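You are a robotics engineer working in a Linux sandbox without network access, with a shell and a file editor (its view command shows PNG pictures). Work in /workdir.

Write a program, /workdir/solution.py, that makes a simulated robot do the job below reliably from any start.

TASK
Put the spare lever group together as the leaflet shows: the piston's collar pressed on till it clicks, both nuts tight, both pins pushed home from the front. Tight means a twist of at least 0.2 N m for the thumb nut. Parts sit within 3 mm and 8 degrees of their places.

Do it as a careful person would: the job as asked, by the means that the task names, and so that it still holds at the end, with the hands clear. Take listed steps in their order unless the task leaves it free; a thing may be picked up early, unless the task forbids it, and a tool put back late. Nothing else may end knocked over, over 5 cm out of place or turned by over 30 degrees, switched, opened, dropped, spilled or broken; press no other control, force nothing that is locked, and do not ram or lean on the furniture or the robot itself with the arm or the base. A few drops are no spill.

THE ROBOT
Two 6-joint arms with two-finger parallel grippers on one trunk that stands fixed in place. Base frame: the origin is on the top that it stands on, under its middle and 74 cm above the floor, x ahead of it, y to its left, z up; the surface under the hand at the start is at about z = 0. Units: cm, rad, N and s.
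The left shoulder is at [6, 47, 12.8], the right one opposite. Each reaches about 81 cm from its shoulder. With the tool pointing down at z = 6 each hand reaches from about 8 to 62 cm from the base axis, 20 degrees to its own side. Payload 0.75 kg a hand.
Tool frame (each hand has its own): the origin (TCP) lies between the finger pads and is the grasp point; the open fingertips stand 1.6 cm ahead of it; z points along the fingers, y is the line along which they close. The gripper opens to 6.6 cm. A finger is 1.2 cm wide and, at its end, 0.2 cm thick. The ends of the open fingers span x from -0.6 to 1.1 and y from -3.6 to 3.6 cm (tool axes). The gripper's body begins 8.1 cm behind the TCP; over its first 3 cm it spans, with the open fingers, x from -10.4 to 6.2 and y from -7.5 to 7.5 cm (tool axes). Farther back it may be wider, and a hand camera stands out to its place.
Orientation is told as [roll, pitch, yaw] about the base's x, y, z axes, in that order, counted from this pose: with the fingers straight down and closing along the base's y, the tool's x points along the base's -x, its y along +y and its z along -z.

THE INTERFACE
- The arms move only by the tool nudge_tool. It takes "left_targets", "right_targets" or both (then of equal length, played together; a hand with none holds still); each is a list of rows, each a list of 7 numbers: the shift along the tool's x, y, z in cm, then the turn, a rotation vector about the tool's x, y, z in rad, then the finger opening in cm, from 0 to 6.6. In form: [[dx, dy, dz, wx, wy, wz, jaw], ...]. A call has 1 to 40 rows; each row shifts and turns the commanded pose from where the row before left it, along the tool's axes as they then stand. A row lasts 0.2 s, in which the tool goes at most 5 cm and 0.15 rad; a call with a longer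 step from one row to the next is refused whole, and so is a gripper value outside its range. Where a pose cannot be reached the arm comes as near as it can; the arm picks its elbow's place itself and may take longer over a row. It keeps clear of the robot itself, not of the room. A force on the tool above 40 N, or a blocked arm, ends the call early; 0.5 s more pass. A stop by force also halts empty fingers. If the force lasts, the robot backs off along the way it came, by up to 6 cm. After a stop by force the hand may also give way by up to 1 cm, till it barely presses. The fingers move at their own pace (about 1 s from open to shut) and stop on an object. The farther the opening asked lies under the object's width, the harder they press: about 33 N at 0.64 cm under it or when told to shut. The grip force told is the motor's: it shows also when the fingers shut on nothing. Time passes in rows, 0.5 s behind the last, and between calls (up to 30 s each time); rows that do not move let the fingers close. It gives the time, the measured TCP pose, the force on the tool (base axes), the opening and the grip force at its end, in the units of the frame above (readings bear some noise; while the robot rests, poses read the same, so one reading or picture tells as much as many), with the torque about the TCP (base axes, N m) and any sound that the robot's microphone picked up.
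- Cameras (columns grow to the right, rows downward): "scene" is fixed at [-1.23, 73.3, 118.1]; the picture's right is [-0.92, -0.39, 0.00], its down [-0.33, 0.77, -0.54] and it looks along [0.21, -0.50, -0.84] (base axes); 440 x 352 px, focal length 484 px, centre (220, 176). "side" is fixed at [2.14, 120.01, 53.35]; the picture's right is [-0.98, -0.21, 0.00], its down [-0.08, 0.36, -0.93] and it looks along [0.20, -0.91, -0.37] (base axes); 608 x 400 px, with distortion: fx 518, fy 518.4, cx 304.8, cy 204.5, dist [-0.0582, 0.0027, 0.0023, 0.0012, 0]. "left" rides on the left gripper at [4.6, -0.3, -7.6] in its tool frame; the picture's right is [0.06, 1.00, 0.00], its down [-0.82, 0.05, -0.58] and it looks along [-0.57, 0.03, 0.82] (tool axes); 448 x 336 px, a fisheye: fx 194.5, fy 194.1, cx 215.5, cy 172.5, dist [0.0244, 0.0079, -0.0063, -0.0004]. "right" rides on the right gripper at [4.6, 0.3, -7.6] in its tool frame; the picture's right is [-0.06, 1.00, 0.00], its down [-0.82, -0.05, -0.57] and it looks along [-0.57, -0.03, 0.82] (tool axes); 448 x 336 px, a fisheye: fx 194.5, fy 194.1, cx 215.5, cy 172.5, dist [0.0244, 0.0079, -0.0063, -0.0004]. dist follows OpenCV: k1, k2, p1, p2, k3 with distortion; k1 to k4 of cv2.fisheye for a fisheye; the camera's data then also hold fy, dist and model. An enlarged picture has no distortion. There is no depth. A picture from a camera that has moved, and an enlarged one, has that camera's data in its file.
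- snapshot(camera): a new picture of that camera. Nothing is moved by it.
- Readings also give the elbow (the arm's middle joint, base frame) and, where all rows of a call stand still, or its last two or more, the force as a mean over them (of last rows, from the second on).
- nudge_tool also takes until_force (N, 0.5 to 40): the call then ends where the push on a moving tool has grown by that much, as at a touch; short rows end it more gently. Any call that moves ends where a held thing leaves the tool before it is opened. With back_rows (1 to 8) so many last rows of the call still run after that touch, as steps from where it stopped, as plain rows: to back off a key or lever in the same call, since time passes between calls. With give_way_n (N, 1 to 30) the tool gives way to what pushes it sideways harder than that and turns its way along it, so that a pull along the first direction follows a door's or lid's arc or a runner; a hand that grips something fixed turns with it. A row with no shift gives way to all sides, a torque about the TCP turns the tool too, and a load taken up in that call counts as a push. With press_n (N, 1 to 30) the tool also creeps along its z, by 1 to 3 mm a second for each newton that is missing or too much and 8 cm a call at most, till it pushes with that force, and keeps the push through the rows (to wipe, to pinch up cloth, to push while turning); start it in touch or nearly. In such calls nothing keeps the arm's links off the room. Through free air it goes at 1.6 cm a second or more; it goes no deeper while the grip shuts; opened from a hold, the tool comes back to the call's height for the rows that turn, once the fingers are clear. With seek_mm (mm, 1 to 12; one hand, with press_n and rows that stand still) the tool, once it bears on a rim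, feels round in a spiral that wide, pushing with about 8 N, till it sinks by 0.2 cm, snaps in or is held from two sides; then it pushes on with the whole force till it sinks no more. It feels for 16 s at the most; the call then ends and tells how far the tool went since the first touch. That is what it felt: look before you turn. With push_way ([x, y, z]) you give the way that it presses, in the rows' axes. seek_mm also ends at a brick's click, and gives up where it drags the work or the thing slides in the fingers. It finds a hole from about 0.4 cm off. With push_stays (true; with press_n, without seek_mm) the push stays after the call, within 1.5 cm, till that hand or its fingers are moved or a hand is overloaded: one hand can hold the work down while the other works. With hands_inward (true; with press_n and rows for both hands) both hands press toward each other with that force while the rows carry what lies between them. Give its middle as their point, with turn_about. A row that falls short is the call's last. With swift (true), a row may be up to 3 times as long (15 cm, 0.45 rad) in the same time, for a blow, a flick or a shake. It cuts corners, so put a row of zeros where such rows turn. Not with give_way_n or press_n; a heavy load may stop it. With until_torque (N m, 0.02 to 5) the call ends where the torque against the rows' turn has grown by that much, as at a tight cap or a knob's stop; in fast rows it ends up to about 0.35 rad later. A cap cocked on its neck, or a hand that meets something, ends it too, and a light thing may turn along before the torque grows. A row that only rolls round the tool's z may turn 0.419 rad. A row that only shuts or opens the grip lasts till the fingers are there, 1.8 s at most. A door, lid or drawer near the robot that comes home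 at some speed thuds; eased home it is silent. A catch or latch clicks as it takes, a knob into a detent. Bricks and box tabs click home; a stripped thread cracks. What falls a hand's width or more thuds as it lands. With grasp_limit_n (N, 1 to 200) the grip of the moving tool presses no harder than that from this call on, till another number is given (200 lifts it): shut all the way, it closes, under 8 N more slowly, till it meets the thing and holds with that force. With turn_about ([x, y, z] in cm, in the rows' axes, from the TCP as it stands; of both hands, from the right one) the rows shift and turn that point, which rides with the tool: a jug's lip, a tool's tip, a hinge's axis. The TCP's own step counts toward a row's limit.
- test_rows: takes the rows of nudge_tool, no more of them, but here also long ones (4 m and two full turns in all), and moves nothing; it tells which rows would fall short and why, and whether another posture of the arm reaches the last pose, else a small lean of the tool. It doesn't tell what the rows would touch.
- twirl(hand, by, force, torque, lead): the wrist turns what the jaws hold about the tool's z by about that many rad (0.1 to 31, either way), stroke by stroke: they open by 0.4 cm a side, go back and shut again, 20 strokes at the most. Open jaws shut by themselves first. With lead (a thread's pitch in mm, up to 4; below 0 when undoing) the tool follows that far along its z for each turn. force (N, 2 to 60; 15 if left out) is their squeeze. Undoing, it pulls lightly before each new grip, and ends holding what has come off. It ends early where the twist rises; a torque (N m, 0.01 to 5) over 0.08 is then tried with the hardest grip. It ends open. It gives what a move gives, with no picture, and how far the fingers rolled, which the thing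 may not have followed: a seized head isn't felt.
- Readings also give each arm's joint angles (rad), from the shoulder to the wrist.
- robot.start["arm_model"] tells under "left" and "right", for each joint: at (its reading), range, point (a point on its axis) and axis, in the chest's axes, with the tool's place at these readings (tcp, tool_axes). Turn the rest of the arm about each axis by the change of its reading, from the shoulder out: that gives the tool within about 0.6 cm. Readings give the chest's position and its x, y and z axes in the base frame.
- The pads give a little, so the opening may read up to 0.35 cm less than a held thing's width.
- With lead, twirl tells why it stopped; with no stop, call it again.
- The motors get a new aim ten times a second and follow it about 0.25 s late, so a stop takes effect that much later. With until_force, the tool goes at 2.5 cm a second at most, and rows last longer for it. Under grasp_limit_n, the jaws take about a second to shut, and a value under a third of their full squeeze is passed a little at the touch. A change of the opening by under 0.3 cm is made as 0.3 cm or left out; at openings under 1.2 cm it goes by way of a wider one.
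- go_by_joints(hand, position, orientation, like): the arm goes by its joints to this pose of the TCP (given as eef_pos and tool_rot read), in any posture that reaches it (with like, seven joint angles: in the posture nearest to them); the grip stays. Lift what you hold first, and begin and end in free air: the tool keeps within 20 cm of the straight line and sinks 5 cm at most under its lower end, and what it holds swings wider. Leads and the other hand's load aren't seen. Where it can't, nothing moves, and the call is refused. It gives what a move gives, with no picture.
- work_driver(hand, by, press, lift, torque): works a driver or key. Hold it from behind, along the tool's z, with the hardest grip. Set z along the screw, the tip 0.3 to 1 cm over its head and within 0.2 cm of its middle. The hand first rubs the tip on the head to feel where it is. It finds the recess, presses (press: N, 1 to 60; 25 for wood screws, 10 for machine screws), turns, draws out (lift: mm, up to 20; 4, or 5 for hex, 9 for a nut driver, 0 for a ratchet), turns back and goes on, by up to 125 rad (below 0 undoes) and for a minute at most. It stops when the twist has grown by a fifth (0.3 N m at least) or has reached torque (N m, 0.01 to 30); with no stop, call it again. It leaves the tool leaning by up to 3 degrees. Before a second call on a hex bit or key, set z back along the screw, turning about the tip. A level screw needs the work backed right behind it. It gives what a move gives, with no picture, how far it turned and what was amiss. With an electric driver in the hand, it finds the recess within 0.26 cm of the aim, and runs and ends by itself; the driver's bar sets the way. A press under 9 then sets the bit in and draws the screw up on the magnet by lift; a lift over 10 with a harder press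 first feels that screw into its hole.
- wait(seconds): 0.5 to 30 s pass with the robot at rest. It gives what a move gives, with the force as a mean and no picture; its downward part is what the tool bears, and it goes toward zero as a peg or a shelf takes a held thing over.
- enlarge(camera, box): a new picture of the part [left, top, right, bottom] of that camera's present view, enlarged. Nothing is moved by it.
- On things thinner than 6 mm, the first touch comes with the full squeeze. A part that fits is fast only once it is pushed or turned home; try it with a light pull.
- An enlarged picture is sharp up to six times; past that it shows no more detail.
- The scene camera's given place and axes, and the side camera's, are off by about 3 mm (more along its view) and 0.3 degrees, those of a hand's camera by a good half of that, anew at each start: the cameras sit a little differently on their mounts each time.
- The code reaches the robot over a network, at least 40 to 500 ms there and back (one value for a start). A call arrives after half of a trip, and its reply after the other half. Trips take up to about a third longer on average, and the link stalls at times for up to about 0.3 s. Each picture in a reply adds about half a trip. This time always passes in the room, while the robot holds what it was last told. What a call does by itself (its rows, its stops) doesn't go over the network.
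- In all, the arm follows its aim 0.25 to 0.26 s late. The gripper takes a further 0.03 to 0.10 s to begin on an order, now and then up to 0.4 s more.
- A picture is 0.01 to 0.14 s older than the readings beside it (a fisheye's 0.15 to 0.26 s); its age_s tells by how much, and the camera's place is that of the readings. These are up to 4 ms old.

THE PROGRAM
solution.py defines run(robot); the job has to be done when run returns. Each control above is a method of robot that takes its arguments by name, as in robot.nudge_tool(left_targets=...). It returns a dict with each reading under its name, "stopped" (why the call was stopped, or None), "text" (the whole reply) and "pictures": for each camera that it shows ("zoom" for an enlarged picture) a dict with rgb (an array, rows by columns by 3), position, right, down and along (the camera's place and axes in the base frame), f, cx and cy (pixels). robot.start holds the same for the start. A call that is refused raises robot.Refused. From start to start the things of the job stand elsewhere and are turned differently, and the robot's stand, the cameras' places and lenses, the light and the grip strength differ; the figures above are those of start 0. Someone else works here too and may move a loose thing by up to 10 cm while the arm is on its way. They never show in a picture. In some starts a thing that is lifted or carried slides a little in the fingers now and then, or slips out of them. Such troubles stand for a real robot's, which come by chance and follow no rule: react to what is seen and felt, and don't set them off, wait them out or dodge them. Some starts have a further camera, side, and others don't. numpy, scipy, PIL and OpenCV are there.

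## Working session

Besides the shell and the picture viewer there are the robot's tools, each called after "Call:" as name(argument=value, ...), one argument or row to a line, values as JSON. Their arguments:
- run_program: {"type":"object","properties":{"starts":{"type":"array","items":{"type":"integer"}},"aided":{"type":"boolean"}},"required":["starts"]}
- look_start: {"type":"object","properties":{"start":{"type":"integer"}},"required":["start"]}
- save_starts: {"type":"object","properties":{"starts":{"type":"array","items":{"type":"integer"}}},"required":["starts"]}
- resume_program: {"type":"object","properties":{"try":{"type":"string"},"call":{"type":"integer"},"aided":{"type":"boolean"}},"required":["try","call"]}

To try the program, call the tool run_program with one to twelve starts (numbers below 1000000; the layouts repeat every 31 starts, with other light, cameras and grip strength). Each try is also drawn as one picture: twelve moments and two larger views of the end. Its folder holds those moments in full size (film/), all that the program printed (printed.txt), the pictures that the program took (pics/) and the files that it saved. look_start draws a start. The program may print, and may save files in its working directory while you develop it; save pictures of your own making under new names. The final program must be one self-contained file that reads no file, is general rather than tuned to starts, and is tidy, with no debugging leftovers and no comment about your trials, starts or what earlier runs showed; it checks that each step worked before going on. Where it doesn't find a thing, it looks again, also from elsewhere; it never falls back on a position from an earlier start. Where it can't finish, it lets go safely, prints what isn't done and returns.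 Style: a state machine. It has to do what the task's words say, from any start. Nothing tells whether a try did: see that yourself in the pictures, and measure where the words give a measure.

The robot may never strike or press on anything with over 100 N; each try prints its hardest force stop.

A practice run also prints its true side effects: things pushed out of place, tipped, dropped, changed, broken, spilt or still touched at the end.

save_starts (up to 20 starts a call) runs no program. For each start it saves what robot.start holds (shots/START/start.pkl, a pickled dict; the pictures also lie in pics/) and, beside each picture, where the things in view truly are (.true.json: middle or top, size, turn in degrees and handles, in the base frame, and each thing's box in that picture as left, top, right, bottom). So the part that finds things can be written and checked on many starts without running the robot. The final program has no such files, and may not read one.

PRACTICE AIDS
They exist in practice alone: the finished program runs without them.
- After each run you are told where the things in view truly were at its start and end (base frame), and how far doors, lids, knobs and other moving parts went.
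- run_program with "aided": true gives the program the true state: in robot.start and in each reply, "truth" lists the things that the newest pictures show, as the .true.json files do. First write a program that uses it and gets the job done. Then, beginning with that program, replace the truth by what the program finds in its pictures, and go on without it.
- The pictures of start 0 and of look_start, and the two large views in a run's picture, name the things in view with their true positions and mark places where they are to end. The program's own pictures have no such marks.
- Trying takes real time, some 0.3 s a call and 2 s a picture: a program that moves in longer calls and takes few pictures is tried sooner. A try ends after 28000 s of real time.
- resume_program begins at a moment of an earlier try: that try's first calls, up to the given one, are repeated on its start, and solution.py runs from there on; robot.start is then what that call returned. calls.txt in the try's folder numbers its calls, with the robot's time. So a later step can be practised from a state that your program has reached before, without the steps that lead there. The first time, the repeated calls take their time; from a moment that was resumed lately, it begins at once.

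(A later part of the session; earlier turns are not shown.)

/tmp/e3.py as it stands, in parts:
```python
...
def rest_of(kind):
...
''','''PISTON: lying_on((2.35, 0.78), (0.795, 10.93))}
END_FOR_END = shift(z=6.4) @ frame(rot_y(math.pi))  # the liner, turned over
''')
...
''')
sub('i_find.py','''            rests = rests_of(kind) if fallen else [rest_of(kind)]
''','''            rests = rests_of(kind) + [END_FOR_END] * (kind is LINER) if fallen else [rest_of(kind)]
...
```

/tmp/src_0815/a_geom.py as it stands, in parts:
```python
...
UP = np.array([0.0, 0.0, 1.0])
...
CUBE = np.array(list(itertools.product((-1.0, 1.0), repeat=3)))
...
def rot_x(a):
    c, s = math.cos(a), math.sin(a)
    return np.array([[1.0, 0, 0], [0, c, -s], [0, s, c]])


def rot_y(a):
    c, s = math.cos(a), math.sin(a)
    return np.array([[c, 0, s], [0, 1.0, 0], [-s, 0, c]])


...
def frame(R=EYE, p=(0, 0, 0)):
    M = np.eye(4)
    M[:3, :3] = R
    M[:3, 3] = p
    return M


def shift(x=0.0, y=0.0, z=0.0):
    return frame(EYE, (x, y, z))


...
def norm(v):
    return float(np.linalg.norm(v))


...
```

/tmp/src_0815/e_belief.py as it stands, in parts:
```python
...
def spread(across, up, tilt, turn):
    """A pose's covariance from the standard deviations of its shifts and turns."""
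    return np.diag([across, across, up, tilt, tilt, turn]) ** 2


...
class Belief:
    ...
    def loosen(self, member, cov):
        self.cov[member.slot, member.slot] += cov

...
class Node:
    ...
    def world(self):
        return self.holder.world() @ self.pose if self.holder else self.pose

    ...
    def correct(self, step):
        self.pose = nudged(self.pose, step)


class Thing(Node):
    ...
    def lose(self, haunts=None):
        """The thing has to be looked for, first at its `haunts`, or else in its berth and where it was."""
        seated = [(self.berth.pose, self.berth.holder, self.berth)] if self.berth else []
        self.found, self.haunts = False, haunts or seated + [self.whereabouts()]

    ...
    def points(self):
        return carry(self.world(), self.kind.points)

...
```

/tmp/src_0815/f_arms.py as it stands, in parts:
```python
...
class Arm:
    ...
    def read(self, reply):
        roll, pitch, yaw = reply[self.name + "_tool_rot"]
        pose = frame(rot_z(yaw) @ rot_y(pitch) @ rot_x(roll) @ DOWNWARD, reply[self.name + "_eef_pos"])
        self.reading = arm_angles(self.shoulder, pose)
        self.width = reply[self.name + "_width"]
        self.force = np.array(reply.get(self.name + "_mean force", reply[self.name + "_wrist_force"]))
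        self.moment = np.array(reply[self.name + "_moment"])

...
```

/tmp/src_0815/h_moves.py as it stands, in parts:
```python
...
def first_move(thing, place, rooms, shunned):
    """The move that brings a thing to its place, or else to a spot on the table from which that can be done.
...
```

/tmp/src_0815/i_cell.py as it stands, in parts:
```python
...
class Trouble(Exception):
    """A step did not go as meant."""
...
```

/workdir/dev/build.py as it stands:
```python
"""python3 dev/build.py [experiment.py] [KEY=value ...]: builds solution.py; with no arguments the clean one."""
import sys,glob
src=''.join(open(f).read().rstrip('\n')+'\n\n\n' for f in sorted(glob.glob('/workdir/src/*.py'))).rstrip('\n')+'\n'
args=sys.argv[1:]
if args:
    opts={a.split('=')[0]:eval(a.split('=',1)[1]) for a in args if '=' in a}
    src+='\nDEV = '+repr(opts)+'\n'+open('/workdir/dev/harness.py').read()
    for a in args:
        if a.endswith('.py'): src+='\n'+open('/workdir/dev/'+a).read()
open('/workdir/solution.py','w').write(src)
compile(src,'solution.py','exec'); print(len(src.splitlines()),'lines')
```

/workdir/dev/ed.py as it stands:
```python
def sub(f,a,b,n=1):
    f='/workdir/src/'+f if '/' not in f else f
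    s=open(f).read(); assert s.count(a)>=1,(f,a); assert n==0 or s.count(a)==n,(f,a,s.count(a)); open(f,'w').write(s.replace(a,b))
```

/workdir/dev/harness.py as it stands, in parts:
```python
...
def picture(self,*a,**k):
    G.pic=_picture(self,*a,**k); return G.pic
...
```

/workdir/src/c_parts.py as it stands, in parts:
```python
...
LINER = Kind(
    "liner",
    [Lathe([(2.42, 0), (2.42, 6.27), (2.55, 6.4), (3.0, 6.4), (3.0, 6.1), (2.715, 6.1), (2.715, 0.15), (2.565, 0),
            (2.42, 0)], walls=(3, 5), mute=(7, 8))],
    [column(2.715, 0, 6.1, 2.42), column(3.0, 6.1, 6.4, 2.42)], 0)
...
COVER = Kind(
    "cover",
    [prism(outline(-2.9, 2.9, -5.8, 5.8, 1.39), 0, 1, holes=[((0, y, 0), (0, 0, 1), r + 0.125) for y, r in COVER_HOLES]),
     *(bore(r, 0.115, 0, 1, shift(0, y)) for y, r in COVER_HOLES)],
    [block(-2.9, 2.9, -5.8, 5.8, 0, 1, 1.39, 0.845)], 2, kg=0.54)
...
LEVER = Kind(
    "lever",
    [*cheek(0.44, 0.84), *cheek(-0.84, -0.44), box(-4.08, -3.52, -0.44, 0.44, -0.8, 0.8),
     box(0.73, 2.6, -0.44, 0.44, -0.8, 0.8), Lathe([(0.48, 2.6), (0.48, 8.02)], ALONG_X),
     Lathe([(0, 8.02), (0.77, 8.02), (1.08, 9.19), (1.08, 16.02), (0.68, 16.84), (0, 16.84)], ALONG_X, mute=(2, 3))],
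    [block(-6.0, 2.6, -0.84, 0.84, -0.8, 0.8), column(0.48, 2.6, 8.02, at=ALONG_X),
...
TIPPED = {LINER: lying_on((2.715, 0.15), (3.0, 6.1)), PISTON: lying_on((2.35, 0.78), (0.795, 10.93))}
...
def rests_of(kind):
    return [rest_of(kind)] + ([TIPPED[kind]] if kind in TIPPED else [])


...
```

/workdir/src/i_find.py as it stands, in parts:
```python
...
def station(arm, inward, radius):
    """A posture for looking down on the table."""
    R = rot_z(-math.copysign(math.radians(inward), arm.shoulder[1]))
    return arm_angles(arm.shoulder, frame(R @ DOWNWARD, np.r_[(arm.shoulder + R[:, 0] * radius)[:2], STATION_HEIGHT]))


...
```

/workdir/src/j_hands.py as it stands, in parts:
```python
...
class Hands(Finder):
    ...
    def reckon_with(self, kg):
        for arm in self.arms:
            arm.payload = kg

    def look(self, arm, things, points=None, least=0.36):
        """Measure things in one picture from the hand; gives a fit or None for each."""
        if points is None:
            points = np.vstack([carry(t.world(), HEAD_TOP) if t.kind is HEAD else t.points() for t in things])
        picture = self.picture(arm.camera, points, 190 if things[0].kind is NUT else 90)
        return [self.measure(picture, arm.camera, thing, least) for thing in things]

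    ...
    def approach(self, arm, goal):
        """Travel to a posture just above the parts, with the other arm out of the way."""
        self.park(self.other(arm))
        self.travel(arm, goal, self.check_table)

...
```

```bash
cd /workdir && python3 - <<'EOF'
s=open('/tmp/e3.py').read()
i=s.index("sub('i_find.py','''            rests = rests_of(kind) if fallen")
s=s[:i].replace("END_FOR_END = shift(z=6.4) @ frame(rot_y(math.pi))  # the liner, turned over","UPSIDE_DOWN = {LINER: shift(z=6.4) @ frame(rot_x(math.pi))}")
s+=r"""
sub('c_parts.py','''def rests_of(kind):
    return [rest_of(kind)] + ([TIPPED[kind]] if kind in TIPPED else [])
''','''def rests_of(kind, *others):
    return [rest_of(kind)] + [poses[kind] for poses in others if kind in poses]
''')
sub('i_find.py','''            rests = rests_of(kind) if fallen else [rest_of(kind)]
''','''            rests = rests_of(kind, UPSIDE_DOWN, TIPPED) if fallen else rests_of(kind)
''')
sub('j_hands.py','''product(rests_of(thing.kind) + [hanging]''','''product(rests_of(thing.kind, TIPPED) + [hanging]''')
sub('e_belief.py','''    def middle(self):
''','''    def surroundings(self, margin):
        return (self.points()[::5, None] + margin * CUBE).reshape(-1, 3)

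    def middle(self):
''')
sub('i_find.py','''        around = (thing.points()[::5, None] + 1.5 * CUBE).reshape(-1, 3)
''','')
sub('i_find.py','''self.picture(camera, around, 60)''','''self.picture(camera, thing.surroundings(1.5), 60)''')
sub('i_find.py','''(support.points()[::5, None] + 2 * kind.high[0] * CUBE * (1, 1, 0)).reshape(-1, 3))''','''support.surroundings(2 * kind.high[0] * np.array([1, 1, 0])))''')
sub('j_hands.py','''    def take(self, thing, move):
''','''    def inspect(self, thing):
        \"\"\"Look down on a long part that has fallen: it may lie higher, more tilted or farther along than it seemed.\"\"\"
        arm = min(self.arms, key=lambda arm: norm(thing.middle() - arm.shoulder))
        ahead, inward = (thing.middle() - arm.shoulder)[:2] * (1, -np.sign(arm.shoulder[1]))
        radius = np.clip(math.hypot(ahead, inward) - 4, 19, 46)
        self.approach(arm, station(arm, math.degrees(math.atan2(inward, ahead)), radius))
        self.belief.loosen(thing, spread(1.2, 1.2, 0.08, 0.06))
        self.look(arm, [thing], thing.surroundings(2.5), 0.45)
        thing.correct(np.r_[UP * max(0.0, -thing.points()[:, 2].min()), 0, 0, 0])

    def take(self, thing, move):
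''')
sub('j_hands.py','''        if thing.may_have_fallen and not berth:
            self.creep_down''','''        if thing.astray:
            self.creep_down''')
sub('j_hands.py','''            raise Trouble(f"the grip on the {kind.name} is {arm.width:.2f} cm wide")
''','''            if thing.astray:
                thing.lose()
            raise Trouble(f"the grip on the {kind.name} is {arm.width:.2f} cm wide")
''')
sub('e_belief.py','''    @property
    def placed(self):
''','''    @property
    def astray(self):
        return self.may_have_fallen and not self.berth

    @property
    def placed(self):
''')
sub('l_job.py','''        cell.reckon_with(thing.kind.kg)
        move = first_move(''','''        if thing.astray and (thing.kind in (COVER, LEVER) or is_tipped(thing.kind, thing.world())):
            cell.inspect(thing)
        cell.reckon_with(thing.kind.kg)
        move = first_move(''')
"""
open('/tmp/e3.py','w').write(s)
EOF
python3 /tmp/e3.py && grep -n "CUBE" src/a_geom.py src/b_shapes.py; grep -n "traced(" dev/harness.py | head -3; ls runs/086_start27[134]/ck_t* runs/086_start267/ck_t*; python3 dev/build.py x7.py x13.py tries=5 "among='086:271:t556 086:274:t558 086:273:t433 086:267:t113'" more=1
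```

```text
src/a_geom.py:23:CUBE = np.array(list(itertools.product((-1.0, 1.0), repeat=3)))
62:def traced(cls,*names):
96:traced(Cell,'travel','ease')
97:traced(Hands,'take','bring','let_go','park','withdraw')
runs/086_start267/ck_t113.pkl
runs/086_start267/ck_t174.pkl
runs/086_start267/ck_t521.pkl
runs/086_start267/ck_t585.pkl
runs/086_start271/ck_t201.pkl
runs/086_start271/ck_t360.pkl
runs/086_start271/ck_t416.pkl
runs/086_start271/ck_t438.pkl
runs/086_start271/ck_t528.pkl
runs/086_start271/ck_t556.pkl
runs/086_start271/ck_t586.pkl
runs/086_start271/ck_t603.pkl
runs/086_start271/ck_t619.pkl
runs/086_start273/ck_t284.pkl
runs/086_start273/ck_t433.pkl
runs/086_start273/ck_t447.pkl
runs/086_start274/ck_t218.pkl
runs/086_start274/ck_t403.pkl
runs/086_start274/ck_t429.pkl
runs/086_start274/ck_t524.pkl
runs/086_start274/ck_t558.pkl
runs/086_start274/ck_t569.pkl
3116 lines
```

Call:
resume_program(
  try="086_start271",
  call=556,
  aided=true,
)

```text
start 271: the program ran to its end; ended at 891 s after 51 calls; force stops 0; side effects: lg cover was dropped, not set down; lg lever was dropped, not set down; picture: runs/087_start271/film.png
truly, at the start (base frame, cm): spare group head middle [35.9, -0.6, 7.9], turned -84.0 degrees; cylinder liner middle [49.5, -5.7, 3.2], turned -84.0 degrees; piston middle [45.9, 28.4, 6.4], turned -107.0 degrees; piston seal middle [28.1, 30.2, 0.4], turned -98.0 degrees; piston seal middle [19.8, 4.3, 0.4], turned 119.0 degrees; spacer ring middle [48.8, 4.2, 0.4], turned -83.0 degrees; cylinder cover middle [29.5, -24.6, 2.3], turned -104.0 degrees; hand lever middle [39.0, -33.8, 3.9], turned -104.0 degrees; cross pin middle [29.9, -34.5, 3.4], turned -104.0 degrees; cross pin middle [28.7, -39.3, 3.4], turned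 -104.0 degrees; piston collar middle [33.4, 18.5, 0.8], turned -104.0 degrees; thumb nut middle [22.4, -30.8, 1.6], turned -18.0 degrees; thumb nut middle [19.0, -37.4, 1.6], turned -104.0 degrees; parts board middle [30.3, -31.5, 2.4], turned -104.0 degrees; lever group leaflet middle [64.2, -6.6, 13.3], turned -90.0 degrees; mill crank middle [41.6, 39.2, 16.3], turned -90.0 degrees
truly, at the end (base frame, cm): spare group head middle [35.9, -0.7, 7.9], turned -84.0 degrees; piston middle [35.4, 3.3, 9.4], turned 96.0 degrees; cylinder cover middle [35.5, 3.3, 10.1], turned 96.0 degrees; hand lever middle [36.0, -2.3, 14.8], turned -84.0 degrees; cross pin middle [29.9, -34.5, 3.4], turned -104.0 degrees; cross pin middle [28.7, -39.3, 3.4], turned -104.0 degrees; thumb nut middle [22.4, -30.8, 1.6], turned -18.0 degrees; thumb nut middle [19.0, -37.4, 1.6], turned -104.0 degrees; crank nut middle [41.6, 43.4, 16.3], turned -90.0 degrees; mill crank middle [41.6, 39.2, 16.3], turned -90.0 degrees; mill hopper middle [41.6, 43.4, 11.5], turned -90.0 degrees; ring burr middle [41.6, 43.4, 8.0], turned -90.0 degrees; cone burr middle [41.6, 43.4, 8.6], turned -90.0 degrees; scrap tray middle [26.6, 50.4, 1.0], turned -90.0 degrees; coffee mill middle [41.6, 43.4, 8.2], turned -90.0 degrees; worn cone burr middle [27.6, 36.4, 2.0], turned -90.0 degrees
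[607] The lever group is put together.
calls 607 t 891.0 real 323 cpu 10
```

Call:
resume_program(
  try="086_start274",
  call=558,
  aided=true,
)

```text
start 274: the program ran to its end; ended at 901 s after 54 calls; force stops 0; side effects: lg spacer was dropped, not set down; lg lever was dropped, not set down; lg cover was dropped, not set down; picture: runs/088_start274/film.png
truly, at the start (base frame, cm): spare group head middle [30.5, 3.4, 7.9], turned -97.0 degrees; cylinder liner middle [40.3, 21.3, 3.2], turned -108.0 degrees; piston middle [43.5, 34.2, 6.4], turned 19.0 degrees; piston seal middle [14.7, 12.0, 0.4], turned 95.0 degrees; piston seal middle [13.2, 26.6, 0.4], turned -2.0 degrees; spacer ring middle [26.4, 35.5, 0.4], turned -110.0 degrees; cylinder cover middle [27.0, -18.6, 2.3], turned -90.0 degrees; hand lever middle [38.5, -25.2, 3.9], turned -90.0 degrees; cross pin middle [29.9, -28.1, 3.4], turned -90.0 degrees; cross pin middle [29.9, -33.1, 3.4], turned -90.0 degrees; piston collar middle [24.8, 23.4, 0.8], turned -59.0 degrees; thumb nut middle [20.0, -27.6, 1.6], turned -90.0 degrees; thumb nut middle [20.0, -33.6, 1.6], turned -90.0 degrees; mill crank middle [36.6, 49.2, 16.3], turned -90.0 degrees; crank nut middle [36.6, 53.4, 16.3], turned -90.0 degrees; mill hopper middle [36.6, 53.4, 11.5], turned -90.0 degrees
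truly, at the end (base frame, cm): spare group head middle [30.5, 3.3, 7.9], turned -97.0 degrees; cylinder liner middle [31.0, 7.3, 6.4], turned 1.0 degrees; piston middle [31.0, 7.3, 9.4], turned -97.0 degrees; piston seal middle [31.0, 7.3, 4.2], turned 110.0 degrees; piston seal middle [31.0, 7.3, 5.8], turned 0.0 degrees; spacer ring middle [31.0, 7.3, 5.0], turned 15.0 degrees; cylinder cover middle [31.0, 7.3, 10.1], turned 83.0 degrees; hand lever middle [30.4, 1.8, 14.8], turned -97.0 degrees; cross pin middle [29.9, -28.1, 3.4], turned -90.0 degrees; cross pin middle [29.9, -33.1, 3.4], turned -90.0 degrees; piston collar middle [31.0, 7.3, 7.1], turned -64.0 degrees; thumb nut middle [20.0, -27.6, 1.6], turned -90.0 degrees; thumb nut middle [20.0, -33.6, 1.6], turned -90.0 degrees; mill crank middle [36.6, 49.2, 16.3], turned -90.0 degrees; crank nut middle [36.6, 53.4, 16.3], turned -90.0 degrees; mill hopper middle [36.6, 53.4, 11.5], turned -90.0 degrees
[572] T: put the lever on: no grip for the lever
[612] The lever group is put together.
calls 612 t 901.0 real 315 cpu 20
```

Call:
resume_program(
  try="086_start273",
  call=433,
  aided=true,
)

```text
start 273: the program ran to its end; ended at 773 s after 72 calls; force stops 0; side effects: none; picture: runs/089_start273/film.png
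truly, at the start (base frame, cm): spare group head middle [46.1, 2.4, 7.9], turned 91.0 degrees; cylinder liner middle [30.1, -3.8, 3.2], turned 19.0 degrees; piston middle [45.8, 25.0, 6.4], turned -109.0 degrees; piston seal middle [23.2, 25.9, 0.4], turned 177.0 degrees; piston seal middle [20.9, 3.6, 0.4], turned 124.0 degrees; spacer ring middle [43.3, 17.8, 0.4], turned 10.0 degrees; cylinder cover middle [24.6, -28.6, 2.3], turned -60.0 degrees; hand lever middle [37.9, -28.6, 3.9], turned -60.0 degrees; cross pin middle [31.8, -35.4, 3.4], turned -60.0 degrees; cross pin middle [34.3, -39.7, 3.4], turned -60.0 degrees; piston collar middle [34.4, 13.0, 0.8], turned 103.0 degrees; thumb nut middle [23.0, -39.9, 1.6], turned -60.0 degrees; thumb nut middle [26.0, -45.1, 1.6], turned -60.0 degrees; parts board middle [30.0, -33.0, 2.4], turned -60.0 degrees; mill crank middle [41.6, 39.2, 16.3], turned -90.0 degrees; lever group leaflet middle [64.6, -6.4, 13.3], turned -91.0 degrees
truly, at the end (base frame, cm): spare group head middle [44.1, -0.4, 7.9], turned 79.0 degrees; cylinder liner middle [43.4, -4.3, 6.4], turned 11.0 degrees; piston middle [43.4, -4.3, 9.4], turned 78.0 degrees; piston seal middle [43.4, -4.3, 5.8], turned 89.0 degrees; piston seal middle [43.4, -4.3, 4.2], turned 73.0 degrees; spacer ring middle [43.4, -4.3, 5.0], turned -37.0 degrees; cylinder cover middle [43.4, -4.3, 10.1], turned 79.0 degrees; hand lever middle [37.9, -28.6, 3.9], turned -60.0 degrees; piston collar middle [43.4, -4.3, 7.1], turned 121.0 degrees; thumb nut middle [23.0, -39.9, 1.6], turned -60.0 degrees; thumb nut middle [26.0, -45.1, 1.6], turned -60.0 degrees; crank nut middle [41.6, 43.4, 16.3], turned -90.0 degrees; mill crank middle [41.6, 39.2, 16.3],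 turned -90.0 degrees; lever group leaflet middle [64.6, -6.4, 13.3], turned -91.0 degrees; mill hopper middle [41.6, 43.4, 11.5], turned -90.0 degrees; ring burr middle [41.6, 43.4, 8.0], turned -90.0 degrees
[505] Not done: turn the piston rod into line; put the lever on
calls 505 t 773.3 real 300 cpu 7
```

Call:
resume_program(
  try="086_start267",
  call=113,
  aided=true,
)

```text
start 267: the program ran to its end; ended at 415 s after 237 calls; force stops 0; side effects: none; picture: runs/090_start267/film.png
truly, at the start (base frame, cm): spare group head middle [32.6, 8.1, 7.9], turned -89.0 degrees; cylinder liner middle [39.1, 29.5, 3.2], turned 66.0 degrees; piston middle [34.9, 39.9, 6.4], turned -82.0 degrees; piston seal middle [21.1, 0.0, 0.4], turned -142.0 degrees; piston seal middle [15.8, 31.0, 0.4], turned 113.0 degrees; spacer ring middle [25.7, 38.6, 0.4], turned -10.0 degrees; cylinder cover middle [26.7, -21.2, 2.3], turned -60.0 degrees; hand lever middle [39.9, -21.2, 3.9], turned -60.0 degrees; cross pin middle [33.9, -28.0, 3.4], turned -60.0 degrees; cross pin middle [36.3, -32.4, 3.4], turned -60.0 degrees; piston collar middle [29.4, 27.4, 0.8], turned -112.0 degrees; thumb nut middle [25.0, -32.5, 1.6], turned -60.0 degrees; thumb nut middle [28.0, -37.7, 1.6], turned -60.0 degrees; parts board middle [32.0, -25.6, 2.4], turned -60.0 degrees; lever group leaflet middle [65.1, 1.7, 13.3], turned -90.0 degrees
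truly, at the end (base frame, cm): spare group head middle [32.6, 8.1, 7.9], turned -89.0 degrees; cylinder liner middle [32.6, 12.1, 6.4], turned -149.0 degrees; piston middle [34.9, 39.9, 6.4], turned -82.0 degrees; piston seal middle [21.1, 0.0, 0.4], turned -142.0 degrees; piston seal middle [15.8, 31.0, 0.4], turned 113.0 degrees; spacer ring middle [25.7, 38.6, 0.4], turned -10.0 degrees; cylinder cover middle [26.7, -21.2, 2.3], turned -60.0 degrees; hand lever middle [39.9, -21.2, 3.9], turned -60.0 degrees; cross pin middle [33.9, -28.0, 3.4], turned -60.0 degrees; cross pin middle [36.3, -32.4, 3.4], turned -60.0 degrees; piston collar middle [29.4, 27.4, 0.8], turned -112.0 degrees; thumb nut middle [25.0, -32.5, 1.6], turned -60.0 degrees; thumb nut middle [28.0, -37.7, 1.6], turned -60.0 degrees; lever group leaflet middle [65.1, 1.7, 13.3], turned -90.0 degrees; parts board middle [32.0, -25.6, 2.4], turned -60.0 degrees; mill crank middle [41.6, 49.2, 16.3], turned -90.0 degrees
[186] T: put the liner in: the grip on the liner is 5.26 cm wide
[244] T: put the liner in: no room for the hand at the liner
[350] Not done: put the piston in; put the first seal on; put the spacer ring on; put the second seal on; put t
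calls 350 t 414.3 real 243 cpu 83
```

```bash
cd /workdir; for s in 264 265 266 268 269 270 271 272 273 274 275; do echo -n "$s: "; grep -a "DROPPED" runs/086_start$s/log.txt | sed 's/.*DROPPED //; s/\[ */[/' | awk '{printf "%s row%s z=%s | ", $1,$2,$NF}'; echo; done; grep -a "heard" runs/086_start27[034]/log.txt runs/086_start268/log.txt | grep -a thud | sed 's/F \[.*\] w/w/' | cut -c1-150; grep -a "DROPPED" runs/069_start253/log.txt | cut -c1-80
```

```text
264: cover row5 z=17.17] | cover row6 z=19.98] | lever row7 z=20.22] | lever row7 z=20.26] | 
265: cover row8 z=20.33] | cover row7 z=19.91] | lever row5 z=] | lever row6 z=19.92] | 
266: cover row9 z=21.29] | cover row7 z=20.74] | lever row9 z=21.25] | lever row5 z=20.25] | 
268: cover row9 z=20.32] | cover row11 z=] | lever row10 z=19.97] | lever row9 z=20.18] | 
269: cover row6 z=25.44] | cover row5 z=25.35] | lever row7 z=19.38] | lever row8 z=19.81] | 
270: cover row11 z=23.64] | cover row11 z=20.15] | lever row5 z=19.97] | lever row6 z=20.32] | 
271: cover row6 z=19.94] | cover row9 z=21.64] | lever row11 z=21.36] | lever row10 z=21.24] | 
272: cover row5 z=18.89] | cover row5 z=18.84] | lever row7 z=20.34] | lever row8 z=20.58] | 
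273: cover row10 z=20.78] | 
274: cover row8 z=20.84] | cover row11 z=] | lever row7 z=19.97] | lever row6 z=20.05] | 
275: cover row5 z=19.03] | cover row6 z=19.93] | lever row7 z=19.83] | lever row7 z=19.86] | 
runs/086_start270/log.txt: 385  600.7     . nudge l 18  pos [19.78 11.43 23.63] w 0.0 24.2 ['heard: thud'] 
runs/086_start270/log.txt: 554  855.1     . nudge r 13  pos [ 43.51 -17.75  21.47] w 0.0 22.9 ['heard: thud'] 
runs/086_start273/log.txt: 433  661.2     . nudge r 17  pos [ 20.72 -32.28  20.9 ] w 0.0 21.8 ['heard: thud'] 
runs/086_start274/log.txt: 218  294.1     . nudge l 27  pos [27.88 31.62 21.84] w 0.0 25.6 ['heard: thud', 'stopped in row 14 (left hand): the held th
runs/086_start274/log.txt: 403  599.2     . nudge l 15  pos [14.45 11.89 20.31] w 0.0 17.4 ['heard: thud'] 
runs/086_start274/log.txt: 429  635.3     . nudge l 18  pos [14.15 14.4  20.68] w 0.0 23.7 ['heard: thud'] 
runs/086_start274/log.txt: 524  776.9     . nudge r 14  pos [ 38.79 -19.99  20.48] w 0.0 25.0 ['heard: thud'] 
runs/086_start274/log.txt: 558  821.2     . nudge r 13  pos [ 38.78 -20.63  20.51] w 0.0 25.0 ['heard: thud'] 
runs/086_start268/log.txt: 340  470.7     . nudge r 16  pos [ 29.95 -15.27  20.75] w 0.0 25.5 ['heard: thud'] 
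runs/086_start268/log.txt: 369  514.1     . nudge r 18  pos [ 29.44 -12.22  21.52] w 0.0 22.4 ['heard: thud'] 
runs/086_start268/log.txt: 464  663.1     . nudge r 17  pos [ 41.99 -15.23  19.87] w 0.0 24.8 ['heard: thud'] 
runs/086_start268/log.txt: 492  697.9     . nudge r 16  pos [ 42.12 -15.82  20.05] w 0.0 25.2 ['heard: thud'] 
 201  269.4     DROPPED seal 7 [15.03  1.93 19.73]
 225  303.6     DROPPED seal 11 [20.61  1.62 20.3 ]
 247  334.1     DROPPED seal 5 [17.66  2.6  17.7 ]
 307  416.3     DROPPED spacer ring 8 [32.11 25.76 19.04]
 327  444.7     DROPPED spacer ring 11 [24.26 28.9  21.14]
 347  476.8     DROPPED spacer ring 19 [23.6  23.67 20.76]
 402  562.3     DROPPED seal 15 [18.97 26.74 21.16]
 421  593.9     DROPPED seal 21 [22.51 18.57 21.12]
 444  626.3     DROPPED seal 8 [18.94 25.35 19.92]
 524  739.4     DROPPED collar 19 [35.16 -5.1  21.79]
```

```bash
cd /workdir && python3 dev/build.py && python3 dev/lint.py | head -40 && wc -l solution.py && awk 'length>130' solution.py | wc -l && grep -n "truth\|open(\|pickle\|imwrite\|\.save(" solution.py | head
```

```text
2899 lines
unused local h in solid_skin
unused local image in gradient
unused local uv in edge_slopes
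unused local gain in slide
unused local tangents in unsure_steps
unused local pull in route
unused local sole in perches
unused local local in overlap
unused local face in sees_stacked
unused local seen in sight_tongue
unused local view in check_table
unused local picture in look
unused local picture in find_load
unused local axes in find_load
unused local blockers in find_load
unused local ends in withdraw
unused local hand in retreat
unused local room in turning_stand
2899 solution.py
0
```

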